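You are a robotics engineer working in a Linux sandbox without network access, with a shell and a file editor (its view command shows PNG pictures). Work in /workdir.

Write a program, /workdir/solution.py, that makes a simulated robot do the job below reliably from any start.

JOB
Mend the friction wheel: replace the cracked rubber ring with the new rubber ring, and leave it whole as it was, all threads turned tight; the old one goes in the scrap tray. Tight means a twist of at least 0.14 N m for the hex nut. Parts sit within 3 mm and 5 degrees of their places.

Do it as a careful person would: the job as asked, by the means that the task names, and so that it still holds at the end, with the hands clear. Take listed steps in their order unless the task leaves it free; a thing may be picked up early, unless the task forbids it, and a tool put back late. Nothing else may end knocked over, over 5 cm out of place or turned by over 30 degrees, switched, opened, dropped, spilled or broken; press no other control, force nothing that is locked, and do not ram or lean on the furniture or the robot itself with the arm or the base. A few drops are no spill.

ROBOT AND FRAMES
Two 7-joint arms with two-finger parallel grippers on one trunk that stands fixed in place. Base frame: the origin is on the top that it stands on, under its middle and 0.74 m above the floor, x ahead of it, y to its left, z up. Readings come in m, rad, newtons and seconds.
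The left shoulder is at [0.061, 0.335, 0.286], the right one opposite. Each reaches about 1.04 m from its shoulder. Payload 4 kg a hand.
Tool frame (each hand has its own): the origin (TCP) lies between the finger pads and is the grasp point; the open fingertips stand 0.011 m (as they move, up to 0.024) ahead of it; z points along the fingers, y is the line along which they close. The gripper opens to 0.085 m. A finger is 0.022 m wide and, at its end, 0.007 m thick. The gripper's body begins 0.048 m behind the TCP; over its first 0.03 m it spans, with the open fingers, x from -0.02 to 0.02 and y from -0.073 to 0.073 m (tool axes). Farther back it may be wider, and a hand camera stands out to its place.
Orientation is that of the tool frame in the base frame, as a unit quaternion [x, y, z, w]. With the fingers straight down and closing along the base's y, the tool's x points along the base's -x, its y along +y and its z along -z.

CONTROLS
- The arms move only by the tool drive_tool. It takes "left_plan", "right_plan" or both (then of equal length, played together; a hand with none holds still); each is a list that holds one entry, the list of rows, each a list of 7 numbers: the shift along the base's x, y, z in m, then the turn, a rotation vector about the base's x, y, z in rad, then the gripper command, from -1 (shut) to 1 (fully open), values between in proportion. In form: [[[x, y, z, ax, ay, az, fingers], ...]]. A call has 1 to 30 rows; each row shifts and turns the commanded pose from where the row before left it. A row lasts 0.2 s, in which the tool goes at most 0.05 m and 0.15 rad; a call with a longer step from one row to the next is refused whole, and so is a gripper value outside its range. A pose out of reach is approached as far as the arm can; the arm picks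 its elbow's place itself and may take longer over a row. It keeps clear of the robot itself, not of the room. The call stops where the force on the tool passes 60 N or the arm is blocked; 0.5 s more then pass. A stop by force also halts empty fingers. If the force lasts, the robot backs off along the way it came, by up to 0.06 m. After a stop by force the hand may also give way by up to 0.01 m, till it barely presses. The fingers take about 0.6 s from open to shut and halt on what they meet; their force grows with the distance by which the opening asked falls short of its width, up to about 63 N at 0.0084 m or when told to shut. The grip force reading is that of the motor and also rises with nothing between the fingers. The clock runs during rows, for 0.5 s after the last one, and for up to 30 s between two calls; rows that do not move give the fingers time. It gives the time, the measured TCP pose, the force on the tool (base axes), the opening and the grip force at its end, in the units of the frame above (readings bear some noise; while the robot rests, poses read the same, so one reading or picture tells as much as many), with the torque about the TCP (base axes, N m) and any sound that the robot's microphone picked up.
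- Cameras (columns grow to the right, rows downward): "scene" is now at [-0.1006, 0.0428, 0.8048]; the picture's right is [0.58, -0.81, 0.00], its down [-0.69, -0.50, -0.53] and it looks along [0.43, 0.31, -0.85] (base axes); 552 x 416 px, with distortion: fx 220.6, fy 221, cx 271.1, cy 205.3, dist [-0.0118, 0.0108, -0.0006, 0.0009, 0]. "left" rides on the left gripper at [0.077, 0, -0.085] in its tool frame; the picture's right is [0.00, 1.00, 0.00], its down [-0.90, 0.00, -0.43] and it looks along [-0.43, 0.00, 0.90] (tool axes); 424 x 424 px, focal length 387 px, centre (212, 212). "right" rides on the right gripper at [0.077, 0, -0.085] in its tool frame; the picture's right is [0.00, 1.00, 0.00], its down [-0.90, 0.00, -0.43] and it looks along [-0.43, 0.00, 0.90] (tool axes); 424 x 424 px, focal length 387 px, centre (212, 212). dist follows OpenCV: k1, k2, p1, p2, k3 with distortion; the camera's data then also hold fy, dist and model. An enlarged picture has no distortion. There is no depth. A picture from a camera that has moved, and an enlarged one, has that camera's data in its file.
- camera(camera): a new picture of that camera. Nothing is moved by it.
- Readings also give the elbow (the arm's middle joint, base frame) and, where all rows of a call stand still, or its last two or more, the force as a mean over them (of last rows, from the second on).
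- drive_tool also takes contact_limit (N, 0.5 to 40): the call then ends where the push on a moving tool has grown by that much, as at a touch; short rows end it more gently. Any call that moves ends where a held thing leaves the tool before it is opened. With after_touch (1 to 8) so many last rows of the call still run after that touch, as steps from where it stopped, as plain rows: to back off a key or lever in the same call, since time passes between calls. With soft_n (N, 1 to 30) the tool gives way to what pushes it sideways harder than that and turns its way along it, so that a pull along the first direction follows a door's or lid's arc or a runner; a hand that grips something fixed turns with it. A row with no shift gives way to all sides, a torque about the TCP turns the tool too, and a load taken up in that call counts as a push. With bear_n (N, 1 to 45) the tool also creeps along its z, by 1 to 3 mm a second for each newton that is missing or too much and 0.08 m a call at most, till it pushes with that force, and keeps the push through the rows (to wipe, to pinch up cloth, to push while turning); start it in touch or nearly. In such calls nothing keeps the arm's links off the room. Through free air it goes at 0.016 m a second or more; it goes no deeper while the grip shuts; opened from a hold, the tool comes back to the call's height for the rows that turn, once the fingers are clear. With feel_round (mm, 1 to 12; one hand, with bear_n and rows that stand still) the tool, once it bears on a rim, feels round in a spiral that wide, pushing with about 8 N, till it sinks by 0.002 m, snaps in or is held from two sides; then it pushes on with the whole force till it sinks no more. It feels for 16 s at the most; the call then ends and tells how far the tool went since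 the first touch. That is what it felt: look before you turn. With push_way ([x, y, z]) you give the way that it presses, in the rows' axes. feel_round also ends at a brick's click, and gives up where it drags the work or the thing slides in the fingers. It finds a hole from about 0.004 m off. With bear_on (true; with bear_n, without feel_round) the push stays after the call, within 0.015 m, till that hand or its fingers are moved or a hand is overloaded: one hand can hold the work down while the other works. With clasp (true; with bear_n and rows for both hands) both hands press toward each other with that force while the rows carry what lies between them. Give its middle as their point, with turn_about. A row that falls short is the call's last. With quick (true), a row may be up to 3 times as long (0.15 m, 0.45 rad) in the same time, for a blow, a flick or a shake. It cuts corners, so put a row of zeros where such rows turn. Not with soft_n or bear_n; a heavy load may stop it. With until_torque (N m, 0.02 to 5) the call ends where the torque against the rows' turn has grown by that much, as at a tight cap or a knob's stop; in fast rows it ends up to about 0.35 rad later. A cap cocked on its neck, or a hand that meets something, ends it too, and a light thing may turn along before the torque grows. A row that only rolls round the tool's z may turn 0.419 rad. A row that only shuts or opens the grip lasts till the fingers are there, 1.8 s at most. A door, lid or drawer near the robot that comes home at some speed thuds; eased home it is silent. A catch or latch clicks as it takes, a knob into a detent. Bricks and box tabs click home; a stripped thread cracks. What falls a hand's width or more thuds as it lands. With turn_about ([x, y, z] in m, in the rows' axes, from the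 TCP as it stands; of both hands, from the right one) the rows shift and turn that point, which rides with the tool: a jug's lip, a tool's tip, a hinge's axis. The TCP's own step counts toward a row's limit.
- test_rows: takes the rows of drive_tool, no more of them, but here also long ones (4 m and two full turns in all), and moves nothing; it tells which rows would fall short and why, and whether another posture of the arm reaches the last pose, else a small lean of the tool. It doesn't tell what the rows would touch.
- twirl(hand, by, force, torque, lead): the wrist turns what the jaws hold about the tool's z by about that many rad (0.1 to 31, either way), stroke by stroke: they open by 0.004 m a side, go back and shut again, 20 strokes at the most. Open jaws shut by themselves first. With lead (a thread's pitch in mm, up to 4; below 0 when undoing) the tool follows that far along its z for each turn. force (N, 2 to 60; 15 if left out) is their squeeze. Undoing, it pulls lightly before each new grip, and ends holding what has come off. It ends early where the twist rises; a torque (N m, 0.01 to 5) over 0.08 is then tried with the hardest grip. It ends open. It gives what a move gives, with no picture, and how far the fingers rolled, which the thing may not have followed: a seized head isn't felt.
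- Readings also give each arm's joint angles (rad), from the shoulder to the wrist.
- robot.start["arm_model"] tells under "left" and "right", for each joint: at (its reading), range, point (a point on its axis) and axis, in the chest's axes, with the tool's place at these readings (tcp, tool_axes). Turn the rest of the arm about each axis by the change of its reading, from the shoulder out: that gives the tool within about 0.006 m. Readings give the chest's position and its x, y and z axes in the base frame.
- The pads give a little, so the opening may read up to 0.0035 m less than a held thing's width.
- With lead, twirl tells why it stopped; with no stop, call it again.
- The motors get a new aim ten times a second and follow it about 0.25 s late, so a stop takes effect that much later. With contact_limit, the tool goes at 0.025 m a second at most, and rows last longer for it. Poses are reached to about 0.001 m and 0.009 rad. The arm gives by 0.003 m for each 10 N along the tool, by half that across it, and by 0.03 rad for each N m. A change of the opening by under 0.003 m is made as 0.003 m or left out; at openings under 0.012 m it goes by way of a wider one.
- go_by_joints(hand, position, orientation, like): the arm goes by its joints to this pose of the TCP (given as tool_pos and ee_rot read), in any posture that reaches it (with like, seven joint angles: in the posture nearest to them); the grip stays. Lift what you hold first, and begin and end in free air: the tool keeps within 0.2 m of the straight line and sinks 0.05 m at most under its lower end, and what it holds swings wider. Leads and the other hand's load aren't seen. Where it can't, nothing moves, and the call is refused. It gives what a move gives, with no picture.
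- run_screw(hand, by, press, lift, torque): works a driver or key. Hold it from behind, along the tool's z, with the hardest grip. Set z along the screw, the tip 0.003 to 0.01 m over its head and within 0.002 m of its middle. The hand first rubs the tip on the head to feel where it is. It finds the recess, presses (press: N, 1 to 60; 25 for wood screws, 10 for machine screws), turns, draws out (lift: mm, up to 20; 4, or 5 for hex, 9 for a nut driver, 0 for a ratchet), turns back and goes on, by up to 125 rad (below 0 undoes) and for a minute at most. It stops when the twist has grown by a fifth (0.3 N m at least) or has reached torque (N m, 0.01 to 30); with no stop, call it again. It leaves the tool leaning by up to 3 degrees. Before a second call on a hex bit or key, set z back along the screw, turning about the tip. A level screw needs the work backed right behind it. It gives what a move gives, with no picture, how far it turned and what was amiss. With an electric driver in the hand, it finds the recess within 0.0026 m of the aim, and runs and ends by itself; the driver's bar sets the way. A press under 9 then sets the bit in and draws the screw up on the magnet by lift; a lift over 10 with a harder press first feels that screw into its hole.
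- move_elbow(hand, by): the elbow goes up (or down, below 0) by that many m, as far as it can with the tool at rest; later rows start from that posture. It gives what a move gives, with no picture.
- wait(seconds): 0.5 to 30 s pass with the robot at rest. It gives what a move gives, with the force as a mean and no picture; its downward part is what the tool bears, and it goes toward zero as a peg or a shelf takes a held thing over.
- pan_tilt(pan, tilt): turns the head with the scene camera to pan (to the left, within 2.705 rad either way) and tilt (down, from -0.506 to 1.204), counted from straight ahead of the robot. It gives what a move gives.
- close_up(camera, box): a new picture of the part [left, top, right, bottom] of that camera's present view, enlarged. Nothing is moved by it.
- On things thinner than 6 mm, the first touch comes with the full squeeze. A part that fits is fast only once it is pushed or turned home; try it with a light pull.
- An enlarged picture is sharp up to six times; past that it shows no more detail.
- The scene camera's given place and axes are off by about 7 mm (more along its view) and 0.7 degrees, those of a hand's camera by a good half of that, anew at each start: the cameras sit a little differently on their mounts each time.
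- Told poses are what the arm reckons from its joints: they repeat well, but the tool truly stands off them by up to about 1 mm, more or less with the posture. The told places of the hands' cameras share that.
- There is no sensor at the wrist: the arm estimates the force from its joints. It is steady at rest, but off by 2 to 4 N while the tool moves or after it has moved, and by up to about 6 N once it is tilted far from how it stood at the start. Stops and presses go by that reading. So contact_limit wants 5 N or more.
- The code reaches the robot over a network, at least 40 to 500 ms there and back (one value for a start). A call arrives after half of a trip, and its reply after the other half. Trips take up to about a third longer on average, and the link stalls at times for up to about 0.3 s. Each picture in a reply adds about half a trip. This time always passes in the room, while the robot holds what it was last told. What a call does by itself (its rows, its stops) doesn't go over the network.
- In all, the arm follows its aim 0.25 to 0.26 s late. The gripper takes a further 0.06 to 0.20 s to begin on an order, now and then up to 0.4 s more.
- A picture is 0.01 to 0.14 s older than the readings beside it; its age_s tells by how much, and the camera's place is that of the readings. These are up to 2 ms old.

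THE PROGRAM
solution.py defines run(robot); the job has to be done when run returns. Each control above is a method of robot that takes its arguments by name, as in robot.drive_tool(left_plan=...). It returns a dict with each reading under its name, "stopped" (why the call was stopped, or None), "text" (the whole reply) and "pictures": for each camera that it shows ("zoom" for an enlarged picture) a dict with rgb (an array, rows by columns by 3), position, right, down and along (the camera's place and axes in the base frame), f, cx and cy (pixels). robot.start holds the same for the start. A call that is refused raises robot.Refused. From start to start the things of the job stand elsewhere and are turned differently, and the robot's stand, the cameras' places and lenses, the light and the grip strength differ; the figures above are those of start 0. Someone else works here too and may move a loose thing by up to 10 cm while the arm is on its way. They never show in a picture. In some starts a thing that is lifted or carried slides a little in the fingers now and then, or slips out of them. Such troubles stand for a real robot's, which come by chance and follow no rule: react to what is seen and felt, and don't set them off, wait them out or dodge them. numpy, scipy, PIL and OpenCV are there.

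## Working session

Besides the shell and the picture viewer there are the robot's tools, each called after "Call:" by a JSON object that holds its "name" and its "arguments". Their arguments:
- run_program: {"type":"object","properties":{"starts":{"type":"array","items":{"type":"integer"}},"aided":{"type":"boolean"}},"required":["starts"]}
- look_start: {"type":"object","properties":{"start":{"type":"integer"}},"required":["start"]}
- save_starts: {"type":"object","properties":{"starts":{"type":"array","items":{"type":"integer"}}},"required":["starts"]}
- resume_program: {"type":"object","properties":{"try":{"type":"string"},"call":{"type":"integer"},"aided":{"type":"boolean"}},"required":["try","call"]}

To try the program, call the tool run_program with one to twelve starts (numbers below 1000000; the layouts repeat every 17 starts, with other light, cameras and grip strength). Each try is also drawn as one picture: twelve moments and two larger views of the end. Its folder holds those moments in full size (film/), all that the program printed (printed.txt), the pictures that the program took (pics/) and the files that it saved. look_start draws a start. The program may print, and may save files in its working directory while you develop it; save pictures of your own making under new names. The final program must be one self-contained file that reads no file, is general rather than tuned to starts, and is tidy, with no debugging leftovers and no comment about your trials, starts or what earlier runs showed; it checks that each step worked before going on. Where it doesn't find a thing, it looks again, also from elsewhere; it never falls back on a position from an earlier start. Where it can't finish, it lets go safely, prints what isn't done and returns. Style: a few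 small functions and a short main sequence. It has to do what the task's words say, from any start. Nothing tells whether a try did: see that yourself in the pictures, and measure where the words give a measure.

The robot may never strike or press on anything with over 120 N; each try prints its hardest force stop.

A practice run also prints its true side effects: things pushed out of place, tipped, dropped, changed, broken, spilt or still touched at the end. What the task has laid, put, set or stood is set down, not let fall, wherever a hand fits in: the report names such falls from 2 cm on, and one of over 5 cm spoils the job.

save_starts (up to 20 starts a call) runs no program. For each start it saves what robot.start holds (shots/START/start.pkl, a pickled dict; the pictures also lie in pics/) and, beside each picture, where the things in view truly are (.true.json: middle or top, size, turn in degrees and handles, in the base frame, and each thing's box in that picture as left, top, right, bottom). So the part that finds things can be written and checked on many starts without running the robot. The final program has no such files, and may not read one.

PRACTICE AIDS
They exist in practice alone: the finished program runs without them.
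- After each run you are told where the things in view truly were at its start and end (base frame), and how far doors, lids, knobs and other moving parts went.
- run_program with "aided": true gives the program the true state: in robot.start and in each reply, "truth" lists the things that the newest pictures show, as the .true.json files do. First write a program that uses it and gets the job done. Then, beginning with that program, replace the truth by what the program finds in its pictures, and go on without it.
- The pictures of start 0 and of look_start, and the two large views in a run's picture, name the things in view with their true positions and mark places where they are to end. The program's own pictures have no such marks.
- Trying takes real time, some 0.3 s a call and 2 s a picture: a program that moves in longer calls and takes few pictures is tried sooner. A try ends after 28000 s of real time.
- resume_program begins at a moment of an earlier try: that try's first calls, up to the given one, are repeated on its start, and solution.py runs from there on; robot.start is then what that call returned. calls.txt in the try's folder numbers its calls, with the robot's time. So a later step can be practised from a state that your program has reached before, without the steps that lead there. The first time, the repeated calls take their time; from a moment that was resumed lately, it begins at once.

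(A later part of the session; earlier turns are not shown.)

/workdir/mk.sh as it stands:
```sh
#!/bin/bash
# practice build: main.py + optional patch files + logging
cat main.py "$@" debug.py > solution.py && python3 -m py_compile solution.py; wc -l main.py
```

```bash
cd /workdir && sed -n 420,860p main.py
```

```text
        """Drive the legs; True if a touch ended them."""
        rows, goal = self.rows(legs, step, turn)
        for i in range(0, len(rows), 30):
            try:
                self.state = self.robot.drive_tool(**{self.side + '_plan': [rows[i:i + 30]]}, **options)
            except self.robot.Refused as refusal:
                raise Stopped(f'the {self.side} arm refused: {refusal}')
            stopped = self.state['stopped'] or ('out of reach' in self.state['text'] and 'out of reach')
            if stopped:
                break
        self.pos, self.rot, self.yaw, self.lean, self.width, self.tip = goal
        if stopped:
            self.sync()
            if 'as much as was asked' not in self.state['text'] and 'feel_round' not in options:
                raise Stopped(f'the {self.side} arm stopped: {stopped}')
        return bool(stopped)

    def lower(self, stance, slack=0.0):
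        """Come straight down to a stance, or `slack` past it, until something is touched; the height left."""
        self.tip = stance.tip
        for _ in range(2):
            self.sync()
            above = stance.raised(self.point[2] - stance.point[2])
            touched = self.go(above._asdict(), HOLD, stance.raised(-slack)._asdict(), HOLD, step=0.005, contact_limit=7)
            self.sync()
            left = self.point[2] - stance.point[2]
            if not touched or left < 0.002:
                break
            self.go(dict(point=self.point + UP * 0.003))
        return left

    def feel_round(self, stance, radius):
        """Bear down and search round for a way in; the height left to the stance."""
        self.go(HOLD, HOLD, feel_round=radius, **PRESS)
        self.sync()
        return self.point[2] - stance.point[2]

    def lift(self, height, limit=20):
        """Rise gently; True if nothing held the hand back."""
        self.sync()
        start = self.point
        self.go(dict(point=start + UP * height), HOLD, step=min(height / 3, 0.005), contact_limit=limit)
        self.sync()
        return self.point[2] - start[2] > 0.55 * height

    def comes_free(self):
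        """Pull lightly at what the fingers hold, and go back if it stays."""
        self.sync()
        stance = self.stance
        free = self.lift(0.006, limit=7) or self.lift(0.006, limit=7)
        if not free:
            self.go(stance._asdict())
        return free

    def let_go(self, width):
        self.sync()
        self.held, self.tip = None, FINGERTIPS
        with suppress(Trouble):
            self.go(dict(width=width), HOLD, HOLD, *self.stance.retreat(), HOLD, step=0.015)

    def holds(self):
        """Something keeps the fingers from closing as far as they were told to."""
        return self.read('gripper_width') > self.width + 0.002

    def grips(self, grasp):
        return self.holds() and abs(self.read('gripper_width') - grasp.width) < 0.004

    def straighten(self):
        """Bring the elbow back over the line from shoulder to hand."""
        ahead = self.ahead(self.pos)
        like = [-self.sign * ahead, 0.4, 0, 1.6, 0, 1.2, -self.sign * (self.yaw - ahead)]
        if np.abs(self.read('joint angles') - like)[[0, 2]].max() > 0.7:
            try:
                self.state = self.robot.go_by_joints(hand=self.side, position=self.pos.tolist(),
                                                     orientation=self.rot.as_quat().tolist(), like=like)
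            except self.robot.Refused as refusal:
                print('The elbow stays where it is:', refusal)
            self.sync()


# ---------------------------------------------------------------- the things

# Where a thing can lie, the angles it may have there, how far the hand has to turn there, and how it slopes.
Place = namedtuple('Place', 'point angles swing slope', defaults=[0, (0, 0)])


class Part:
    """A thing with its last known pose and, if it belongs in the wheel, its seat.

    It is `lost` when that pose is in doubt, and has a `lie` when it has been found after that.
    """

    def __init__(self, name, shape, grasp=None, lies=(), rest=0.0):
        self.name, self.shape, self.usual_grasp, self.lies, self.rest = name, shape, grasp, lies, rest
        self.pose = self.seat = self.lie = None
        self.seated = self.lost = False

    @property
    def grasp(self):
        return self.lie.grasp if self.lie else self.usual_grasp

    def settle(self, pose, lie=None):
        self.pose, self.lie, self.seated, self.lost = pose, lie, False, False
        if lie and self.seat and (gap(pose, self.seat.point) < 0.002 + 0.1 * self.shape.radius
                                  and pose[2] < self.seat.point[2] + 0.006):
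            self.sit()

    def sit(self):
        self.pose, self.lie, self.seated = np.r_[self.seat.point, self.seat.angles[0], 0], None, True

    def place(self):
        if self.seated:
            return self.seat
        count = {0: 12, D(60): 6}.get((self.lie or self).shape.period, 1)
        return Place(self.pose[:3], spokes(count, self.pose[3]), 0, self.pose[4] * ray(self.pose[3]))

    def out_of_reach(self):
        raise Trouble(f'no arm can move the {self.name}')

    def loosen(self, hand, stance):
        """Get the seated part ready to be taken; the stance to take it from."""
        return stance

    def detach(self, hand, stance):
        """Free the gripped part from its seat."""

    def attach(self, hand, left):
        """Bring the held part home, from `left` over its seat; False if it does not go on."""
        return left < 0.002 or left < 0.02 and hand.feel_round(hand.aimed, 4) < 0.002


class Wrench(Part):
    def out_of_reach(self):
        """Where there is no room to stand it up, it is first shifted just as it lies, by the middle of its shank."""
        if not self.grasp.pitch:
            super().out_of_reach()
        middle = self.pose[:3] + Rot.from_euler('ZY', self.pose[3:]).apply((SHANK_GRASP.wall, 0, 0))
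        grasp = SHANK_GRASP._replace(turns=[D(180)], leans=[D(22), D(-22)], wall=0, rise=middle[2] + SHANK_GRASP.rise, pitch=0)
        self.settle(np.r_[middle[:2], 0, self.pose[3], 0], self.lie._replace(grasp=grasp))


class Nut(Part):
    """Turned by the fingertips, a sixth of a turn at a stroke, so that they stay clear of the hub.

    Its seat is the start of the thread; `lowest` is what the fingers feel of its top when it is run down.
    """

    lowest = None

    def strokes(self, hand, stance, way, count=1, squeeze=NUT_GRASP.squeeze, sweep=D(60)):
        """Let go, turn back, grip and turn on, `count` times; way is 1 to undo and -1 to do up."""
        start = stance._replace(yaw=stance.yaw - D(30) * (1 + way))
        stroke = [dict(width=NUT_GRASP.opening), start._asdict(), HOLD, dict(width=squeeze),
                  dict(point=start.point + UP * way * STROKE_RISE, yaw=start.yaw + way * sweep), HOLD]
        for done in range(0, count, 3):
            hand.go(stroke[0])
            hand.sync()
            hand.go(*(stroke * min(3, count - done))[1:], turn=0.36, quick=True)
            if hand.read('gripper_width') < NUT_GRASP.width - 0.002:
                raise Trouble(f'the {self.name} is not between the fingers')

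    def feel_top(self, hand, stance):
        """Touch the top with shut fingers, and end with them open round the nut."""
        hand.go(dict(width=NUT_GRASP.opening), stance.raised(0.024)._asdict(), dict(width=0), HOLD)
        top = hand.lower(stance)
        hand.go(stance.raised(0.024)._asdict(), dict(width=NUT_GRASP.opening), HOLD)
        if hand.lower(stance) > 0.003:
            raise Trouble(f'the fingers do not get round the {self.name}')
        return top

    def feel_axis(self, hand, stance):
        """Each grip draws the hand onto the stud's axis along the line of closing; two of them fix it."""
        lines = ray(stance.yaw + np.array([D(90), D(30)]))
        levels = []
        for line in lines:
            hand.go(dict(yaw=hand.yaw + wrap(bearing(line) - D(90) - hand.yaw)), HOLD, dict(width=NUT_GRASP.squeeze), HOLD)
            if not hand.grips(NUT_GRASP):
                raise Trouble(f'the grip on the {self.name} failed')
            levels.append(line @ (hand.read('tool_pos') + Rot.from_quat(hand.read('ee_rot')).apply(stance.tip))[:2])
            hand.go(dict(width=NUT_GRASP.opening))
        self.seat.point[:2] = np.linalg.solve(lines, levels)

    def spin(self, hand, stance, way, height):
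        """Run it that way along the stud, to `height` strokes over its lowest; the low stance that it is turned from."""
        top = -math.inf
        for _ in range(8):
            low = stance._replace(point=at(self.seat.point, NUT_SEAT))
            before, top = top, self.feel_top(hand, low)
            if self.lowest is None:
                self.feel_axis(hand, low)
                self.lowest, low = top, stance._replace(point=at(self.seat.point, NUT_SEAT))
            count = way * round(height - (top - self.lowest) / STROKE_RISE)
            tight = abs(top - before) < 0.001 and top < self.lowest + 0.003
            if tight and way > 0:
                raise Seized(f'the {self.name} is still tight')
            if tight or count <= 3:
                return low
            self.strokes(hand, low, way, count)
        raise Failure(f'the {self.name} does not turn')

    def loosen(self, hand, stance):
        return self.spin(hand, stance, 1, 30).raised(THREAD_START - NUT_SEAT)

    def detach(self, hand, stance):
        for _ in range(16):
            if hand.comes_free():
                return
            self.strokes(hand, stance, 1)
        raise Trouble(f'the {self.name} does not come off')

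    def attach(self, hand, left):
        for feel in (False, True) if left < 0.003 else ():
            if feel:
                hand.lower(hand.aimed, slack=0.004)
                hand.feel_round(hand.aimed, 3)
            hand.go(HOLD, dict(yaw=hand.aimed.yaw - D(60)), HOLD, bear_n=5, push_way=[0, 0, -1])
            if not hand.comes_free():
                return True
        return False

    def tighten(self, hand, stance):
        """Run it down until it wedges the fingers apart, then finish with a hard grip."""
        low = self.spin(hand, stance, -1, 2)
        for _ in range(12):
            self.strokes(hand, low, -1, sweep=D(30))
            if hand.read('gripper_width') < NUT_GRASP.width + 0.0008:
                hand.go(dict(yaw=low.yaw - D(60)), HOLD)
            if hand.read('gripper_width') >= NUT_GRASP.width + 0.0008:
                return self.strokes(hand, low, -1, squeeze=0)
        raise Trouble(f'the {self.name} does not get tight')


class Bench:
    """What is known of the table, and the two arms that work on it."""

    def __init__(self, robot):
        self.robot, self.hands = robot, (Hand(robot, 'left'), Hand(robot, 'right'))
        self.wheel, self.tray, self.stand = Part('wheel', DISC), Part('scrap tray', TRAY), Part('wrench stand', STAND)
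        self.wrench = Wrench('wrench', WRENCH, WRENCH_GRASP, WRENCH_LIES, WRENCH_REST)
        self.plate = Part('side plate', PLATE, PLATE_GRASP, PLATE_LIES)
        self.old_ring = Part('cracked ring', OLD_RING, RING_GRASP, RING_LIES)
        self.new_ring = Part('new ring', NEW_RING, RING_GRASP, RING_LIES)
        self.nuts = [Nut(f'{nth} nut', NUT, NUT_GRASP, NUT_LIES) for nth in ('first', 'second', 'third')]
        self.parts = [self.wheel, self.tray, self.stand, self.wrench, self.plate, self.old_ring, self.new_ring, *self.nuts]
        self.near = self.far = self.busy = self.table = None
        self.snags = []

    # ------------------------------------------------------------ getting about

    def obstacles(self, without=None):
        """Upright cylinders (x, y, radius, top) for the things that lie about."""
        return np.array([(*p.pose[:2], p.shape.radius, p.pose[2] + p.shape.height) for p in self.parts
                         if p.pose is not None and not p.seated and p not in (without, *(h.held for h in self.hands))]
                        + [(0, 0, 0, 0)])

    def strain(self, hand, stance, swing=0):
        """How awkward a stance is, for the arm and for the things round the hand."""
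        things = np.array([thing for thing in self.obstacles() if gap(thing, stance.point) > 0.6 * thing[2]])
        total = abs(stance.lean) / D(10)
        for pose in (stance, stance._replace(yaw=stance.yaw + swing)):
            wrist, balls = pose.of(WRIST), pose.of(BALLS[:, :3])
            twist = abs(pose.yaw - hand.ahead(wrist))
            if not 0.25 < np.linalg.norm(wrist - hand.shoulder) < 0.73 or twist > D(160) or (balls[4:, 2] < BALLS[4:, 3]).any():
                return math.inf
            aside = np.linalg.norm(balls[:, None, :2] - things[:, :2], axis=2) - things[:, 2]
            room = np.hypot(np.maximum(aside, 0), np.maximum(balls[:, 2:] - things[:, 3], 0)) - BALLS[:, 3:]
            excess = (*(0.015 - room.min(axis=0)) / 0.004, (0.32 - gap(wrist, hand.shoulder)) / 0.03,
                      (np.abs(balls[:, 0] - 0.19).max() - 0.18) / 0.03, (twist - D(100)) / D(30),
                      *[(0.17 - gap(p, other.shoulder)) / 0.02 for p in (wrist, *balls[-2:]) for other in self.hands])
            total += sum(max(e, 0) for e in excess) / 2
        return total

    def way(self, hand, start, goal, spread=0.06):
        """Legs that rise over the things on the way, cross over and end above or at the goal."""
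        points, things = route(start.point, goal.point, hand.shoulder), self.obstacles()
        fine = np.concatenate([np.linspace(a, b, 5) for a, b in zip(points, points[1:])])
        aside = np.linalg.norm(fine[:, None] - things[:, :2], axis=2).min(axis=0) - things[:, 2]
        height = np.select([aside < spread, aside < 0.15], [things[:, 3] + 0.025, things[:, 3] - 0.03], 0.03).max()
        legs = [dict(tip=goal.tip, point=at(start.point, max(height, start.point[2])))]
        for share, xy in zip(np.linspace(0, 1, len(points))[1:], points[1:]):
            z, yaw, lean = (a + share * (b - a) for a, b in zip((start.point[2], *start[1:3]), (goal.point[2], *goal[1:3])))
            legs.append(dict(point=at(xy, max(z, height)), yaw=yaw, lean=lean))
        return legs

    def stances(self, hand, places, turn=0.0, lean=0.0, tip=FINGERTIPS):
        """(strain, stance, place) for each way the hand can stand at the places, the easiest first."""
        options = []
        for rank, place in enumerate(places):
            for angle in place.angles:
                yaw = angle + turn + place.swing / 2
                along, across = ray(yaw + spokes(4)[:2]) @ place.slope
                middle = Stance(place.point - UP * math.sin(across) * tip[1], yaw, lean + along, tip)
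                ahead = hand.ahead(middle.of(WRIST))
                stance = middle._replace(yaw=ahead + wrap(middle.yaw - ahead) - place.swing / 2)
                cost = self.strain(hand, stance, place.swing) + abs(across) / D(8) + 0.1 * (rank + abs(wrap(yaw - ahead)))
                options.append((cost, stance, place))
        return easiest(options)

    def visit(self, hand, options, spread=0.06):
        """Go above the first of the options that the arm can reach; its stance, or None."""
        hand.sync()
        for _, stance, place in options[:12]:
            legs = self.way(hand, hand.stance.by(stance.tip), stance, spread)
            if hand.can(*legs, *stance.trial(place.swing)):
                hand.go(*legs, HOLD)
                return stance
        return None

    def park(self, hand):
        hand.sync()
        hand.tip = FINGERTIPS
        if gap(hand.point, hand.home.point) > 0.01 or hand.point[2] > 0.2:
            hand.go(*self.way(hand, hand.stance, hand.home), dict(width=OPEN), HOLD)
            hand.straighten()

    def use(self, hand):
        """Only one arm is out over the table at a time."""
        if self.busy not in (None, hand):
            self.park(self.busy)
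        self.busy = hand
        return hand

    # ------------------------------------------------------------ finding things

    def scene(self):
        return View(self.robot.camera(camera='scene')['pictures']['scene'])

    def taken(self, part):
        """Cylinders (x, y, radius, top) within the things that could be mistaken for a part."""
        twins = [p for p in self.parts if p is not part and p.pose is not None and p.lies and p.lies is part.lies]
        cylinders = [(*p.pose[:2], 0.007 + 0.3 * p.shape.radius, p.pose[2] + p.shape.height) for p in twins]
        if part is self.stand:
            cylinders.append((*self.wheel.pose[:2], 0.11, WHEEL.height))
        if part in self.nuts:
            base_screws = self.wheel.pose[:2] + 0.0707 * ray(spokes(12, self.wheel.pose[3] + D(15)))
            cylinders += [(*self.wheel.pose[:2], 0.011, WHEEL.height), *((*xy, 0.005, 0.007) for xy in base_screws)]
        return cylinders

    def sight(self, part, view, reach=0.13):
        """Look for a part round where it last was, or all over the table; True if it shows."""
        guess, reach = (part.pose, reach) if part.pose is not None else (np.array([0.18, 0, part.rest, 0, 0]), 0.8)
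        for z in dict.fromkeys((min(guess[2], part.rest), part.rest)):
            pose = locate(view, part.shape, np.r_[guess[:2], z, guess[3], 0], reach, self.taken(part))
            if pose is not None:
                part.settle(pose)
                return True
        return False

    def look_at(self, hand, point, yaws, distance):
        """A view of a point from the easiest stance; None if the arm gets to none."""
        place = Place(point, yaws)
        options = [(strain, stance.by(FINGERTIPS), place) for lean in (0, D(15), D(25))
                   for strain, stance, _ in self.stances(self.use(hand), [place], lean=lean, tip=UP * distance)]
        try:
            return hand.look() if self.visit(hand, easiest(options)) else None
        except Trouble as trouble:
            print('No view from there:', trouble)
            return self.park(hand)

    def find(self, *parts):
        """Look where the first part last was, with the head's camera, and from station to station; those not found."""
        middle = self.wheel.pose if self.wheel.pose is not None else np.zeros(2)
        last = [at(p.pose, 0.03) for p in parts[:1] if p.pose is not None]
        stations = [at((x, middle[1] + y), 0.03) for x in (0.12, 0.3) for y in np.linspace(-0.36, 0.36, 5)]
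        for point in [*last, None, *sorted(stations, key=lambda p: gap(p, (*last, self.near.home.point)[0]))]:
            view = self.scene() if point is None else self.look_at(self.hands[int(point[1] < 0)], point, spokes(12), 0.18)
            parts = [p for p in parts if not (view and (view.hand or p.shape is not NUT) and self.sight(p, view, 0.6))]
            if not parts:
                break
        return parts

    def look_round(self, point, distance):
        """Two views of a point from different sides, by one hand; none if neither hand gets them."""
        point = np.minimum(point, (0.38, 1, 1))
        for hand in self.far, self.near:
            views = []
            for side in (-50, 50, 0, 120):
                yaws = hand.ahead(point) + np.radians([side, side - 10, side + 10])
                views += filter(None, [self.look_at(hand, point, yaws, distance)])
                if len(views) == 2:
                    return views
        return []

    def hints(self, part, spot):
        """(pose, lie) of what looks like a part from afar: level on the table in one view, or fallen in both."""
        views, start = self.look_round(at(spot, 0.02), 0.15 + part.shape.radius), np.r_[spot[:2], part.rest, 0, 0]
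        if views:
            score, pose = max((scan([view], part.shape, start, 0.13, self.taken(part)) for view in views), key=lambda s: s[0])
            if score > 0.62:
                yield pose, part.lies[0]
            spare, pose, lie = locate_fallen(views, part.lies, start, 0.11, self.taken(part))
            if spare > -0.13:
                yield pose, lie

    def examine(self, part, spot):
        """Look for a part round a spot, however it may lie, and make sure from close by; True if it shows."""
        for pose, lie in self.hints(part, spot):
            views = self.look_round(pose[:3], 0.07 + max(lie.shape.radius, lie.shape.height))
            if not views:
                continue
            spare, pose, lie = locate_fallen(views, part.lies, pose, 0.006 + part.shape.radius, self.taken(part))
            if spare > 0:
                upright = lie is part.lies[0] and pose[2] + abs(pose[4]) * part.shape.radius < 0.004
                if not (upright and part in (self.plate, self.wrench) and self.sight(part, views[0], 0.25)):
                    part.settle(pose, lie)
                return True
        return False

    def search(self, part):
        """Find a lost part: round where it last was, then all over the table. One that was seated may still be."""
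        fallen = part.lies and part.pose is not None
        spots = [part.pose[:2] + offset for offset in [(0, 0), *0.12 * ray(spokes(6))]] if fallen else []
        for _ in range(2):
            if any(self.examine(part, spot) for spot in spots if 0 < spot[0] < 0.44):
                return
            if not self.find(part) and (not fallen or self.examine(part, part.pose)):
                return
        if not part.seated:
            raise Failure(f'the {part.name} is not to be found')
        part.lost = False

    def calibrate(self, hand):
        """Look at the wheel from several sides: that gives its pose and the camera's mount for this arm."""
        views, pose = [], self.wheel.pose
        for offset, distance in ((-60, 0.09), (-20, 0.12), (20, 0.09), (60, 0.12), (0, 0.08), (90, 0.09), (-90, 0.09)):
            view = len(views) < 4 and self.look_at(hand, at(pose, NUT_SEAT), [self.near.ahead(pose[:3]) + D(offset)], distance)
            found = locate(view, WHEEL, pose, 0.05) if view else None
            if found is not None:
                views, pose = views + [view], found
        if len(views) < 2:
            raise Trouble(f'the {hand.side} hand cannot get a good look at the wheel')
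        hand.wheel = self.wheel.pose = fit(views, WHEEL, pose, (0.02, 0.02, 0.0003, 1, 0), (0.004,) * 3 + (0.007,) * 3)
        hand.mount = views[0].mount

    def draw_aside(self, side):
        """Give the arms their roles for a wheel that far to the left, and take them to where they wait."""
        self.use(None)
        self.near, self.far = self.hands if side > 0 else self.hands[::-1]
        for hand, azimuth, reach in ((self.near, D(30) + 2.4 * abs(side), 0.36), (self.far, 0, 0.29)):
            first, hand.home = not hand.home, Stance(at(hand.shoulder[:2] + reach * ray(hand.sign * azimuth), 0.17), 0, 0)
            if first:
```

```bash
cd /workdir && sed -n 860,1260p main.py; cat debug.py
```

```text
            if first:
                hand.go(dict(point=np.minimum(hand.point, (0.34, 1, 1))), dict(point=at(hand.home.point, hand.point[2]), yaw=0))
            self.park(hand)

    def survey(self):
        """Find everything."""
        scenes = [View(self.robot.start['pictures']['scene'])]
        self.draw_aside(self.wheel.pose[1] if self.sight(self.wheel, scenes[0]) else 0.0)
        scenes.append(self.scene())
        if not self.sight(self.wheel, scenes[1], 0.6):
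            self.search(self.wheel)
        seen = self.wheel.pose
        self.draw_aside(seen[1])
        for hand in self.far, self.near:
            self.calibrate(hand)
        for scene in scenes:
            scene.position = scene.position + at(self.wheel.pose - seen, 0)
        hidden = [p for p in (self.tray, self.new_ring, self.wrench) if not any(self.sight(p, scene) for scene in scenes)]
        for part in hidden and self.find(*hidden):
            self.search(part)
        cells, room = bare_table(scenes)
        self.table = cells, np.maximum(room, 0.1 - np.linalg.norm(cells - self.new_ring.pose[:3], axis=1))

    def find_seats(self):
        """Set out the wheel's seats as the arm that works on them sees them."""
        centre, angle = self.far.wheel[:2], self.far.wheel[3]
        self.plate.seat = Place(at(centre, PLATE_SEAT), [angle])
        between_studs = [a + d for a in spokes(3, angle + D(60)) for d in (0, D(-15), D(15))]
        self.old_ring.seat = self.new_ring.seat = Place(at(centre, RING_SEAT), between_studs)
        for nut, azimuth in zip(self.nuts, spokes(3, angle)):
            nut.seat = Place(at(centre + STUD_CIRCLE * ray(azimuth), THREAD_START), spokes(2, azimuth), D(-60))
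        for part in (self.plate, self.old_ring, *self.nuts):
            part.sit()

    def centre_seats(self):
        """The studs, found by touch, give the wheel's middle better than the camera does."""
        for part in (self.plate, self.old_ring):
            part.seat.point[:2] = np.mean([nut.seat.point[:2] for nut in self.nuts], axis=0)

    def spots(self, part, hands):
        """Free places on the table that the given hands reach, the nearest to the wheel first."""
        cells, room = self.table
        things = self.obstacles(part)
        aside = np.linalg.norm(cells[:, None, :2] - things[:, :2], axis=2) - things[:, 2] - np.where(things[:, 3] > 0.07, 0.08, 0)
        free = (np.minimum(room - 0.02, aside.min(axis=1) - 0.025) > part.shape.radius) & (room > 0.045) & (cells[:, 0] > 0.14)
        cost = np.linalg.norm(cells - self.wheel.pose[:3], axis=1)
        for hand in self.hands:
            reach = np.linalg.norm(cells[:, :2] - hand.shoulder[:2], axis=1)
            free &= (0.18 < reach) & (reach < (0.67 if hand in hands else 2))
            cost += 3 * np.maximum(0.3 - reach, 0) * (hand in hands)
        return [Place(cell, spokes(12)) for cell in cells[free][np.argsort(cost[free])[:12:2]]]

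    # ------------------------------------------------------------ handling things

    def risk(self, part, stance):
        """How likely the fingers are to snag: where they did before or, for a fallen part, on the wheel, hub or studs."""
        alike = [snag for snag in self.snags if abs(wrap(snag.yaw - stance.yaw, D(180))) < D(25)]
        total = sum(max(7 - gap(snag.of(FINGERTIPS), stance.of(FINGERTIPS)) / 0.002, 0) for snag in alike)
        pins = [(self.plate.seat.point, 0.063, RING_SEAT), (self.plate.seat.point, 0.016, WHEEL.height),
                *((nut.seat.point, 0.0075 if nut.seated else 0.004, NUT_TOP) for nut in self.nuts)]
        tips = stance.of(FINGERTIPS + [(x, y * (part.grasp.opening / 2 + 0.0035), 0) for x in (-0.008, 0, 0.008) for y in (-1, 1)])
        overlaps = [radius + 0.005 - gap(tip, axis) for tip in tips for axis, radius, top in pins if tip[2] < top and part.lie]
        return total + max([0, *overlaps]) / 0.0003

    def ways_to_take(self, hand, part, origin, places):
        """(cost, turn, lean, pick, put) for the ways of taking a part from its origin to one of the places."""
        grasp = part.grasp
        for lean, turn, shift in product(grasp.leans, grasp.turns, grasp.shifts):
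            turn, carried = turn + D(180) * (lean < 0), lean - math.copysign(grasp.pitch, lean)
            rise = grasp.rise + (0.011 * abs(math.sin(lean)) if grasp.pad[2] else 0)
            tip = grasp.pad - attitude(0, lean).inv().apply(at(grasp.wall * ray(-turn) + (shift, 0), rise))
            picks = easiest((strain + self.risk(part, stance), stance, place)
                            for strain, stance, place in self.stances(hand, [origin], turn, lean, tip))
            for pick, put in product(picks[:4], self.stances(hand, places, turn, carried, tip)[:4]):
                yield pick[0] + put[0] + abs(shift) / 0.02, turn, carried, pick, put

    def choose_grip(self, hand, part, places, origin=None):
        """(turn, lean, stance) of the easiest grip with which the hand can also set the part on one of the places."""
        reachable = {}
        for _, turn, lean, pick, put in easiest(self.ways_to_take(hand, part, origin or part.place(), places))[:60]:
            self.use(hand).sync()
            above = pick[1].by(FINGERTIPS)
            legs = [*self.way(hand, hand.stance.by(FINGERTIPS), above), above._asdict(), dict(yaw=above.yaw + pick[2].swing)]
            if id(pick) not in reachable:
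                reachable[id(pick)] = hand.can(*legs)
            onward = [*self.way(hand, pick[1], put[1])[::2], put[1].raised(0.05)._asdict(), *put[1].trial(put[2].swing)]
            if reachable[id(pick)] and hand.can(*legs[::2], above._asdict(), *onward):
                return turn, lean, pick[1]
        return None

    def hover(self, hand, stance, width):
        hand.sync()
        hand.go(*self.way(hand, hand.stance.by(FINGERTIPS), stance.by(FINGERTIPS).raised(0.04)), dict(width=width), HOLD)

    def stand_at(self, hand, part, place, width):
        """Hover over a part that is to be worked on where it is; the grip for that."""
        grip = self.choose_grip(hand, part, [place], place)
        if not grip:
            raise Trouble(f'the {part.name} is out of reach')
        self.hover(hand, grip[2], width)
        return grip

    def pinch(self, hand, part, stance):
        """Come down round the part and close on it. One that fell is taken deeper, as its height is less sure."""
        doubt = 0.002 if part.lie else 0
        if hand.lower(stance, 4 * doubt) < 0.003 + doubt:
            hand.go(dict(point=hand.point + UP * doubt, width=part.grasp.squeeze), HOLD, HOLD)
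        if not hand.grips(part.grasp):
            self.snags.append(stance)
            raise Trouble(f'the grip on the {part.name} failed')
        hand.sync()

    def take(self, hand, part, turn, lean, stance):
        """Look at the part from above, grip it and lift it; False if it turns out to lie elsewhere."""
        before = part.pose
        self.hover(hand, stance, part.grasp.opening)
        if part.seated:
            stance = part.loosen(hand, stance)
        elif not part.lie:
            part.lost = not self.sight(part, hand.look())
            change = (part.pose - before)[:4] * (1, 1, 1, bool(part.shape.period))
            if part.lost or np.linalg.norm(change[:3]) > 0.012 or abs(change[3]) > D(25):
                return False
            stance = stance._replace(point=part.pose[:3], yaw=stance.yaw + change[3])
        self.pinch(hand, part, stance)
        tip = hand.rot.inv().apply(stance.point - hand.pos)
        tip[1] = stance.tip[1]
        if part.seated:
            part.detach(hand, stance)
        if part is self.wrench and self.stand.pose is None:
            self.stand.pose = part.pose * (1, 1, 0, 1, 0)
        hand.held, hand.grip, part.seated = part, (turn, lean, tip), False
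        if not hand.lift(0.03):
            raise Trouble(f'the {part.name} is stuck')
        return True

    def put(self, hand, places, slack=0.004):
        """Carry the held part to one of the places and lower it until it touches; how high over the place it stays."""
        part = hand.held
        spread = 0.25 if part.grasp.pitch else max(0.06, part.grasp.wall + 0.045, part.shape.radius + 0.01)
        hand.aimed = self.visit(hand, self.stances(hand, places, *hand.grip), spread)
        if hand.aimed is None:
            raise Trouble(f'the {hand.side} arm reaches no place for the {part.name}')
        left = hand.lower(hand.aimed, slack)
        if not hand.holds():
            raise Trouble(f'the {part.name} has left the hand')
        return left

    def release(self, hand):
        part = hand.held
        hand.let_go(part.grasp.opening)
        part.settle(np.r_[hand.aimed.point, hand.aimed.yaw - hand.grip[0], 0])

    def set_aside(self, hand, hands):
        """Set the held part on the table, where the given hands reach it, and see how it lies."""
        part, spots = hand.held, self.spots(hand.held, hands)
        toppled = bool(part.lie) and part.lie.shape is not part.lies[0].shape
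        if self.put(hand, spots, slack=0.012) > 0.02:
            hand.lift(0.03)
            self.put(hand, [s for s in spots if gap(s.point, hand.aimed.point) > 0.03], slack=0.012)
        self.release(hand)
        part.lost = toppled or not self.sight(part, hand.look())

    def nudge(self, hand, nut):
        """Draw a nut out of a tight spot, under the shut fingertips, toward the nearest open place."""
        (cells, room), seat = self.table, self.old_ring.seat
        between_studs = seat.point[:2] + STUD_CIRCLE * ray(np.array(seat.angles[::3]))
        goals = between_studs if nut.pose[2] > 0.02 else [*cells[room > 0.065], self.tray.pose]
        way = at(0.025 * ray(bearing(min(goals, key=lambda goal: gap(goal, nut.pose))[:2] - nut.pose[:2])), 0)
        nut.lie, self.snags = nut.lie._replace(grasp=NUDGE), []
        stance = self.stand_at(hand, nut, nut.place(), 0)[2]
        pressed = stance.point + UP * (hand.lower(stance, 0.006) - 0.002)
        hand.go(dict(point=pressed), HOLD, dict(point=pressed + way), HOLD, step=0.005, contact_limit=25)
        hand.let_go(NUT_GRASP.opening)
        nut.lost = True

    def recover(self, part, mishap):
        """Set the part down if the hand still holds it; else let go, and give it up as lost unless it is likely to be seated."""
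        hand = self.busy
        hand.sync()
        if hand.held and hand.holds() and hand.lift(0.02):
            return self.set_aside(hand, [hand])
        if hand.held:
            part.pose = np.r_[hand.stance.of(hand.grip[2])[:2], 0, hand.yaw - hand.grip[0], 0]
        part.lost = not (part.seated and isinstance(mishap, Stopped))
        hand.let_go(hand.read('gripper_width') + 0.008)

    def persist(self, part, attempt):
        """Repeat an attempt with a part until it returns True, recovering from mishaps in between."""
        mishap = None
        for _ in range(TRIES):
            try:
                if mishap:
                    self.recover(part, mishap)
                mishap = None
                for lost in [p for p in self.parts if p.lost]:
                    self.search(lost)
                if attempt():
                    return
            except Trouble as trouble:
                print('Trying again:', trouble)
                mishap = trouble
        raise Failure(f'the work on the {part.name} keeps going wrong')

    def bring(self, part, hands, places, arrive):
        """Have one of the hands take a part to one of its places, by way of the table where need be."""
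        def attempt():
            if part in self.nuts and part.lie and any(gap(snag.point, part.pose) < 0.012 for snag in self.snags):
                return self.nudge(self.far, part)
            plans = [(h, True) for h in hands if not part.lie or part.lie.whole] + [(self.far, False), (self.near, False)]
            for hand, direct in plans:
                grip = self.choose_grip(hand, part, places() if direct else self.spots(part, [hand, *hands]))
                if grip:
                    break
            else:
                return part.out_of_reach()
            if self.take(hand, part, *grip) and direct and arrive(hand):
                return True
            if hand.held:
                hand.lift(0.02)
                self.set_aside(hand, [hand] if direct else [hand, *hands])
                part.lost |= direct and part in self.nuts
        self.persist(part, attempt)

    def withdraw(self):
        """Set down whatever is still held, right where it is, and draw the arm back."""
        hand = self.busy
        if hand:
            hand.sync()
            if hand.held:
                hand.lower(hand.stance._replace(point=at(hand.point, 0)))
            hand.let_go(hand.read('gripper_width') + 0.008)
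            self.park(hand)


# ---------------------------------------------------------------- the steps

def nut_place(hand, k):
    stud = hand.wheel[:2] + STUD_CIRCLE * ray(hand.wheel[3] + k * D(120))
    return Place(at(stud, NUT_TOP), spokes(18), D(100))


def break_loose(bench, hand, k):
    """Turn the socket on a nut until it drops over it, and on from there; False if it does not drop."""
    left = bench.put(hand, [nut_place(hand, k)])
    start = hand.aimed
    for feel in (False, True) if left < 0.0035 else ():
        if feel:
            hand.lower(start, slack=0.004)
            hand.feel_round(start, 3)
        hand.go(dict(yaw=start.yaw + D(65)), HOLD, turn=0.07, **PRESS)
        hand.sync()
        if hand.point[2] < NUT_TOP + left - 0.004 or not hand.lift(0.014):
            hand.go(dict(yaw=start.yaw + D(100)), HOLD, turn=0.07, **PRESS)
            return hand.lift(0.02)
    return False


def loosen_nuts(bench, nuts):
    """Break nuts loose with the wrench, and stand it in its stand again, turned as it was."""
    stand, tight = bench.stand, [bench.nuts.index(nut) for nut in nuts]

    def places():
        return [nut_place(bench.near, tight[0]) if tight else Place(at(stand.pose, WRENCH_REST), spokes(2, stand.pose[3]))]

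    def arrive(hand):
        while tight:
            if not break_loose(bench, hand, tight[0]):
                return False
            tight.pop(0)
        left = bench.put(hand, places())
        if 0.022 < left < 0.06:
            left = hand.feel_round(hand.aimed, 10)
        stand.lost = not -0.003 < left <= 0.022
        if not stand.lost:
            bench.release(hand)
        return not stand.lost
    try:
        bench.bring(bench.wrench, [bench.near, bench.far], places, arrive)
    except Failure as failure:
        if tight:
            raise
        print('The wrench is not back in its stand:', failure)
        bench.wrench.lost = stand.lost = False
        bench.withdraw()


def lay_aside(bench, part):
    def arrive(hand):
        bench.set_aside(hand, [hand])
        return True
    bench.bring(part, [bench.far], lambda: bench.spots(part, [bench.far]), arrive)


def take_off(bench, nut):
    """Unscrew a nut and lay it aside; if it proves to be still tight, use the wrench on it again."""
    for _ in range(3):
        with suppress(Seized):
            return lay_aside(bench, nut)
        loosen_nuts(bench, [nut])
    lay_aside(bench, nut)


def scrap(bench, ring):
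    tray = bench.tray

    def places():
        return [Place(at(tray.pose, 0.004), spokes(4, tray.pose[3] + D(a))) for a in (45, 25, 65)]

    def arrive(hand):
        tray.lost = not -0.003 < bench.put(hand, places()) < 0.018
        if not tray.lost:
            bench.release(hand)
            tray.lost = ring.lost = locate(hand.look(), SCRAP_RING, ring.pose, 0.03) is None
        return not tray.lost
    tray.lost = True
    bench.bring(ring, [bench.far, bench.near], places, arrive)


def fit_ring(bench, ring):
    """Lay the ring on the wheel and centre it: each pinch of its wall draws it into place along one line."""
    def arrive(hand):
        if bench.put(hand, [ring.seat]) > 0.02:
            return False
        bench.release(hand)
        ring.sit()
        angles = ring.seat.angles
        for _ in range(3):
            turn, _, stance = bench.stand_at(bench.far, ring, ring.seat._replace(angles=angles), 0.04)
            bench.pinch(bench.far, ring, stance)
            bench.far.let_go(0.04)
            angles = [a for a in ring.seat.angles if abs(math.cos(a + turn - stance.yaw)) < 0.3]
        return True
    bench.bring(ring, [bench.far, bench.near], lambda: [ring.seat], arrive)


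def install(bench, part):
    def arrive(hand):
        if not part.attach(hand, bench.put(hand, [part.seat])):
            return False
        bench.release(hand)
        part.sit()
        return True
    bench.bring(part, [bench.far], lambda: [part.seat], arrive)


def tighten(bench, nut):
    def attempt():
        if not nut.seated:
            install(bench, nut)
        nut.tighten(bench.far, bench.stand_at(bench.far, nut, nut.seat, NUT_GRASP.opening)[2])
        bench.far.let_go(NUT_GRASP.opening)
        return True
    bench.persist(nut, attempt)


def find_the_things(bench):
    bench.survey()
    bench.find_seats()


def take_the_wheel_apart(bench):
    loosen_nuts(bench, bench.nuts)
    for nut in bench.nuts:
        take_off(bench, nut)
    bench.centre_seats()
    lay_aside(bench, bench.plate)


def change_the_ring(bench):
    scrap(bench, bench.old_ring)
    fit_ring(bench, bench.new_ring)


def put_the_wheel_together(bench):
    for part in (bench.plate, *bench.nuts):
        install(bench, part)


def tighten_the_nuts(bench):
    for nut in bench.nuts:
        tighten(bench, nut)


def run(robot):
    bench = Bench(robot)
    todo = [find_the_things, take_the_wheel_apart, change_the_ring, put_the_wheel_together, tighten_the_nuts]
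    try:
        while todo:
            todo[0](bench)
            todo.pop(0)
        print('The wheel is mended.')
    except (Trouble, Failure) as trouble:
        print(f'Giving up, as {trouble}. Not done:', ', '.join(step.__name__.replace('_', ' ') for step in todo))
    try:
        bench.withdraw()
    except Trouble as trouble:
        print('The arm is not drawn back:', trouble)


# ======== practice logging (not part of the final program)
import builtins as _b, traceback as _tb, time as _time, pickle as _pk
np.set_printoptions(precision=4, suppress=True, linewidth=220)
_log = open('log.txt', 'w')
def log(*a): _b.print(*a, file=_log, flush=True)
def print(*a):
    log('PRINT', *a); _b.print(*[str(x)[:160] for x in a])
_T = {}; _views = []; _clock = [0]
class _Spy:
    def __init__(s, robot): s._r = robot; s.start = robot.start; s.Refused = robot.Refused; s.n = 0; s.tests = 0
    def __getattr__(s, name):
        def call(**k):
            try: r = _maybe_slip(s, name, k) or getattr(s._r, name)(**k)
            except s.Refused as e:
                log('   REFUSED', name, str(e)[:200]); raise
            s.n += 1
            if name == 'test_rows':
                s.tests += 1
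                if 'fall short' in r['text']: log('   test:', r['text'][r['text'].find('fall short'):][:130])
            elif name == 'camera':
                log(f'   #{s.n} camera', k['camera'], *[(t['name'][:7], t.get('centre'), t['yaw'], t.get('tilt')) for t in r.get('truth', []) if t['name'] not in ('scrap', 'leaflet') and _T.get((t['name'], str(t.get('centre')))) != (t['yaw'], t.get('tilt'))])
                for t in r.get('truth', []): _seen.append(t)
                for t in r.get('truth', []): _T[t['name'], str(t.get('centre'))] = (t['yaw'], t.get('tilt'))
            else:
                side = k.get('hand') or ('left' if 'left_plan' in k else 'right'); H = _H[side]; _clock[0] = r['clock']
                R = Rot.from_quat(r[side + '_ee_rot']); y, l, _ = R.as_euler('ZYX', degrees=True)
                opts = ' '.join(f'{a}={b}' for a, b in k.items() if a in ('contact_limit', 'bear_n', 'feel_round', 'quick'))
                snd = [x for x in r['text'].split('\n') if 'sound' in x.lower() or 'heard' in x.lower()]
                log(f"   #{s.n} {name[:5]} {side[0]} t={r['clock']:.0f} tip", np.array(r[side + '_tool_pos']) + R.apply(H.tip), f"y{y:.0f} l{l:.0f} w{r[side + '_gripper_width']:.4f} g{r[side + '_grasp_force']:.0f} F",
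                    np.round(r[side + '_force']).astype(int), 'q', np.round(r[side + '_joint angles'], 1)[[0, 1, 2, 6]], opts, (r['stopped'] or '')[:70], *snd)
            return r
        return call
_H = {}
def _short(x):
    if isinstance(x, Part): return x.name
    if isinstance(x, Hand): return x.side
    if isinstance(x, Stance): return f'{x.point} y{math.degrees(x.yaw):.0f} l{math.degrees(x.lean):.0f}'
    if isinstance(x, tuple): return '(' + ' '.join(_short(y) for y in x) + ')'
    if isinstance(x, float): return f'{x:.4f}'
    if isinstance(x, (bool, int, np.bool_, np.ndarray, type(None))): return str(x)
    return ''
def _wrap(owner, name, enter=False):
    f = getattr(owner, name) if owner else globals()[name]
    def g(*a, **k):
        if enter: log(f'>> {name}', *[_short(x) for x in a], f't={_clock[0]:.0f}')
        r = f(*a, **k)
        extra = [a[1].pose] if name == 'sight' and r else [a[1].wheel, a[1].mount * 1000] if name == 'calibrate' else []
        log(f'<< {name}', *[_short(x) for x in a], '->', _short(r), *extra)
        return r
    setattr(owner, name, g) if owner else globals().__setitem__(name, g)
for _n in ('sight', 'calibrate', 'choose_grip', 'put', 'release'): _wrap(Bench, _n)
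for _n in ('find', 'take', 'set_aside', 'search', 'bring', 'park', 'recover'): _wrap(Bench, _n, True)
for _n in ('detach', 'attach', 'spin'): _wrap(Nut, _n, True)
_wrap(Nut, 'feel_top'); _wrap(Part, 'attach', True)
_fa = Nut.feel_axis
def _fa2(s, hand, stance):
    b = s.seat.point.copy(); _fa(s, hand, stance); log('<< feel_axis', b, '->', s.seat.point)
Nut.feel_axis = _fa2
_tg = Nut.tighten
def _tg2(s, hand, stance):
    _tg(s, hand, stance)
Nut.tighten = _tg2
_wrap(None, 'break_loose', True)
_hi = Hand.__init__
def _hinit(s, robot, side): _H[side] = s; _hi(s, robot, side)
Hand.__init__ = _hinit
_run = run
def run(robot):
    spy = _Spy(robot)
    try: _run(spy)
    except Exception as e:
        log(_tb.format_exc()); _b.print('CRASH', repr(e)[:200])
    log('END t=%.0f calls %d tests %d' % (_clock[0], spy.n, spy.tests))
_wrap(Nut, 'tighten', True)
_sp = Bench.spots
def _sp2(s, part, hands):
    r = _sp(s, part, hands); log('<< spots', part.name, [h.side for h in hands], len(r), r[0].point if r else ''); return r
Bench.spots = _sp2
_bt = bare_table
def bare_table(views):
    cells, room = _bt(views); _pk.dump((cells, room), open('table.pkl', 'wb')); return cells, room

_seen = []; _slip = {}; _rng = np.random.default_rng()
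SLIP = globals().get('SLIP', {})
_tk = Bench.take
def _tk2(s, hand, part, *a):
    key = part.name.split()[-1]
    _slip.clear()
    if _rng.random() < SLIP.get(key, 0) and _count.get(part.name, 0) < SLIP.get('most', 2):
        _slip.update(hand=hand, rows=int(_rng.integers(9 if key == 'wrench' else 4, 26)), part=part)
    return _tk(s, hand, part, *a)
_count = {}
Bench.take = _tk2
def _maybe_slip(s, name, k):
    if name != 'drive_tool' or not _slip or _slip['hand'].held is None: return None
    key = _slip['hand'].side + '_plan'
    if key not in k or 'bear_n' in k or k.get('contact_limit') == 7:
        if k.get('contact_limit') == 7: _slip.clear()
        return None
    rows = k[key][0]; n = _slip['rows']
    if len(rows) <= n + 1:
        _slip['rows'] = max(0, n - len(rows)); return None
    g = rows[0][6]; w = float(_slip['hand'].read('gripper_width')) + 0.012
    n = min(n, 24)
    new = rows[:n] + [r[:6] + [2 * w / OPEN - 1] for r in rows[n:n + 2]] + [[0] * 6 + [2 * w / OPEN - 1]] * 2 + [[0] * 6 + [g]] * 2
    r = s._r.drive_tool(**{key: [new]})
    r['stopped'] = 'INJECTED: the held thing left the tool'
    _count[_slip['part'].name] = _count.get(_slip['part'].name, 0) + 1; _slip.clear()
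    return r
_lf = match; _nf = [0]
def match(views, lie, point, reach, taken):
    t0 = _time.process_time(); r = _lf(views, lie, point, reach, taken); _nf[0] += 1
    part = _cur[0]; word = {'cracked': 'cracked', 'new': 'new'}.get(part.name.split()[0], part.name.split()[-1])
    truth = [t for t in _seen[-24:] if word in t['name'] and 'centre' in t and 'stand' not in t['name']]
    truth = list({str(t['centre']): t for t in truth}.values())
    k = [i for i, l in enumerate(part.lies) if l is lie][0]
    log(f'FALLEN {_nf[0]} {part.name} lie{k} {"far" if reach > 0.1 else "close"} {r[0] + lie.shape.clear:.2f}', r[1][:3], np.round(np.degrees(r[1][3:])), f'{_time.process_time() - t0:.0f}s', [(t['centre'], t['yaw'], t['tilt']) for t in sorted(truth, key=lambda t: gap(t['centre'], r[1]))[:1]])
    if k == 0: _pk.dump(dict(name=part.name, point=point, reach=reach, taken=taken, truth=truth, views=[(v.picture, v.mount, np.isnan(v.image[..., 0])) for v in views]), open(f'fallen_{_nf[0]}.pkl', 'wb'))
    return r
_cur = [None]; _se = Bench.search
def _se2(s, part):
    _cur[0] = part; return _se(s, part)
Bench.search = _se2
_wrap(Bench, 'nudge', True)
```

```bash
cd /workdir && cp main.py main_v9.py && ./mk.sh && cat ends.py
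```

```text
1257 main.py
import sys,re,glob
for d in sorted(glob.glob('runs/%s_start*'%sys.argv[1])):
    try: L=open(d+'/log.txt').read().split('\n')
    except: L=open(d+'/printed.txt').read().split('\n')
    print(d, [l[:90] for l in L if l.startswith(('PRINT','END','Trace'))])
```

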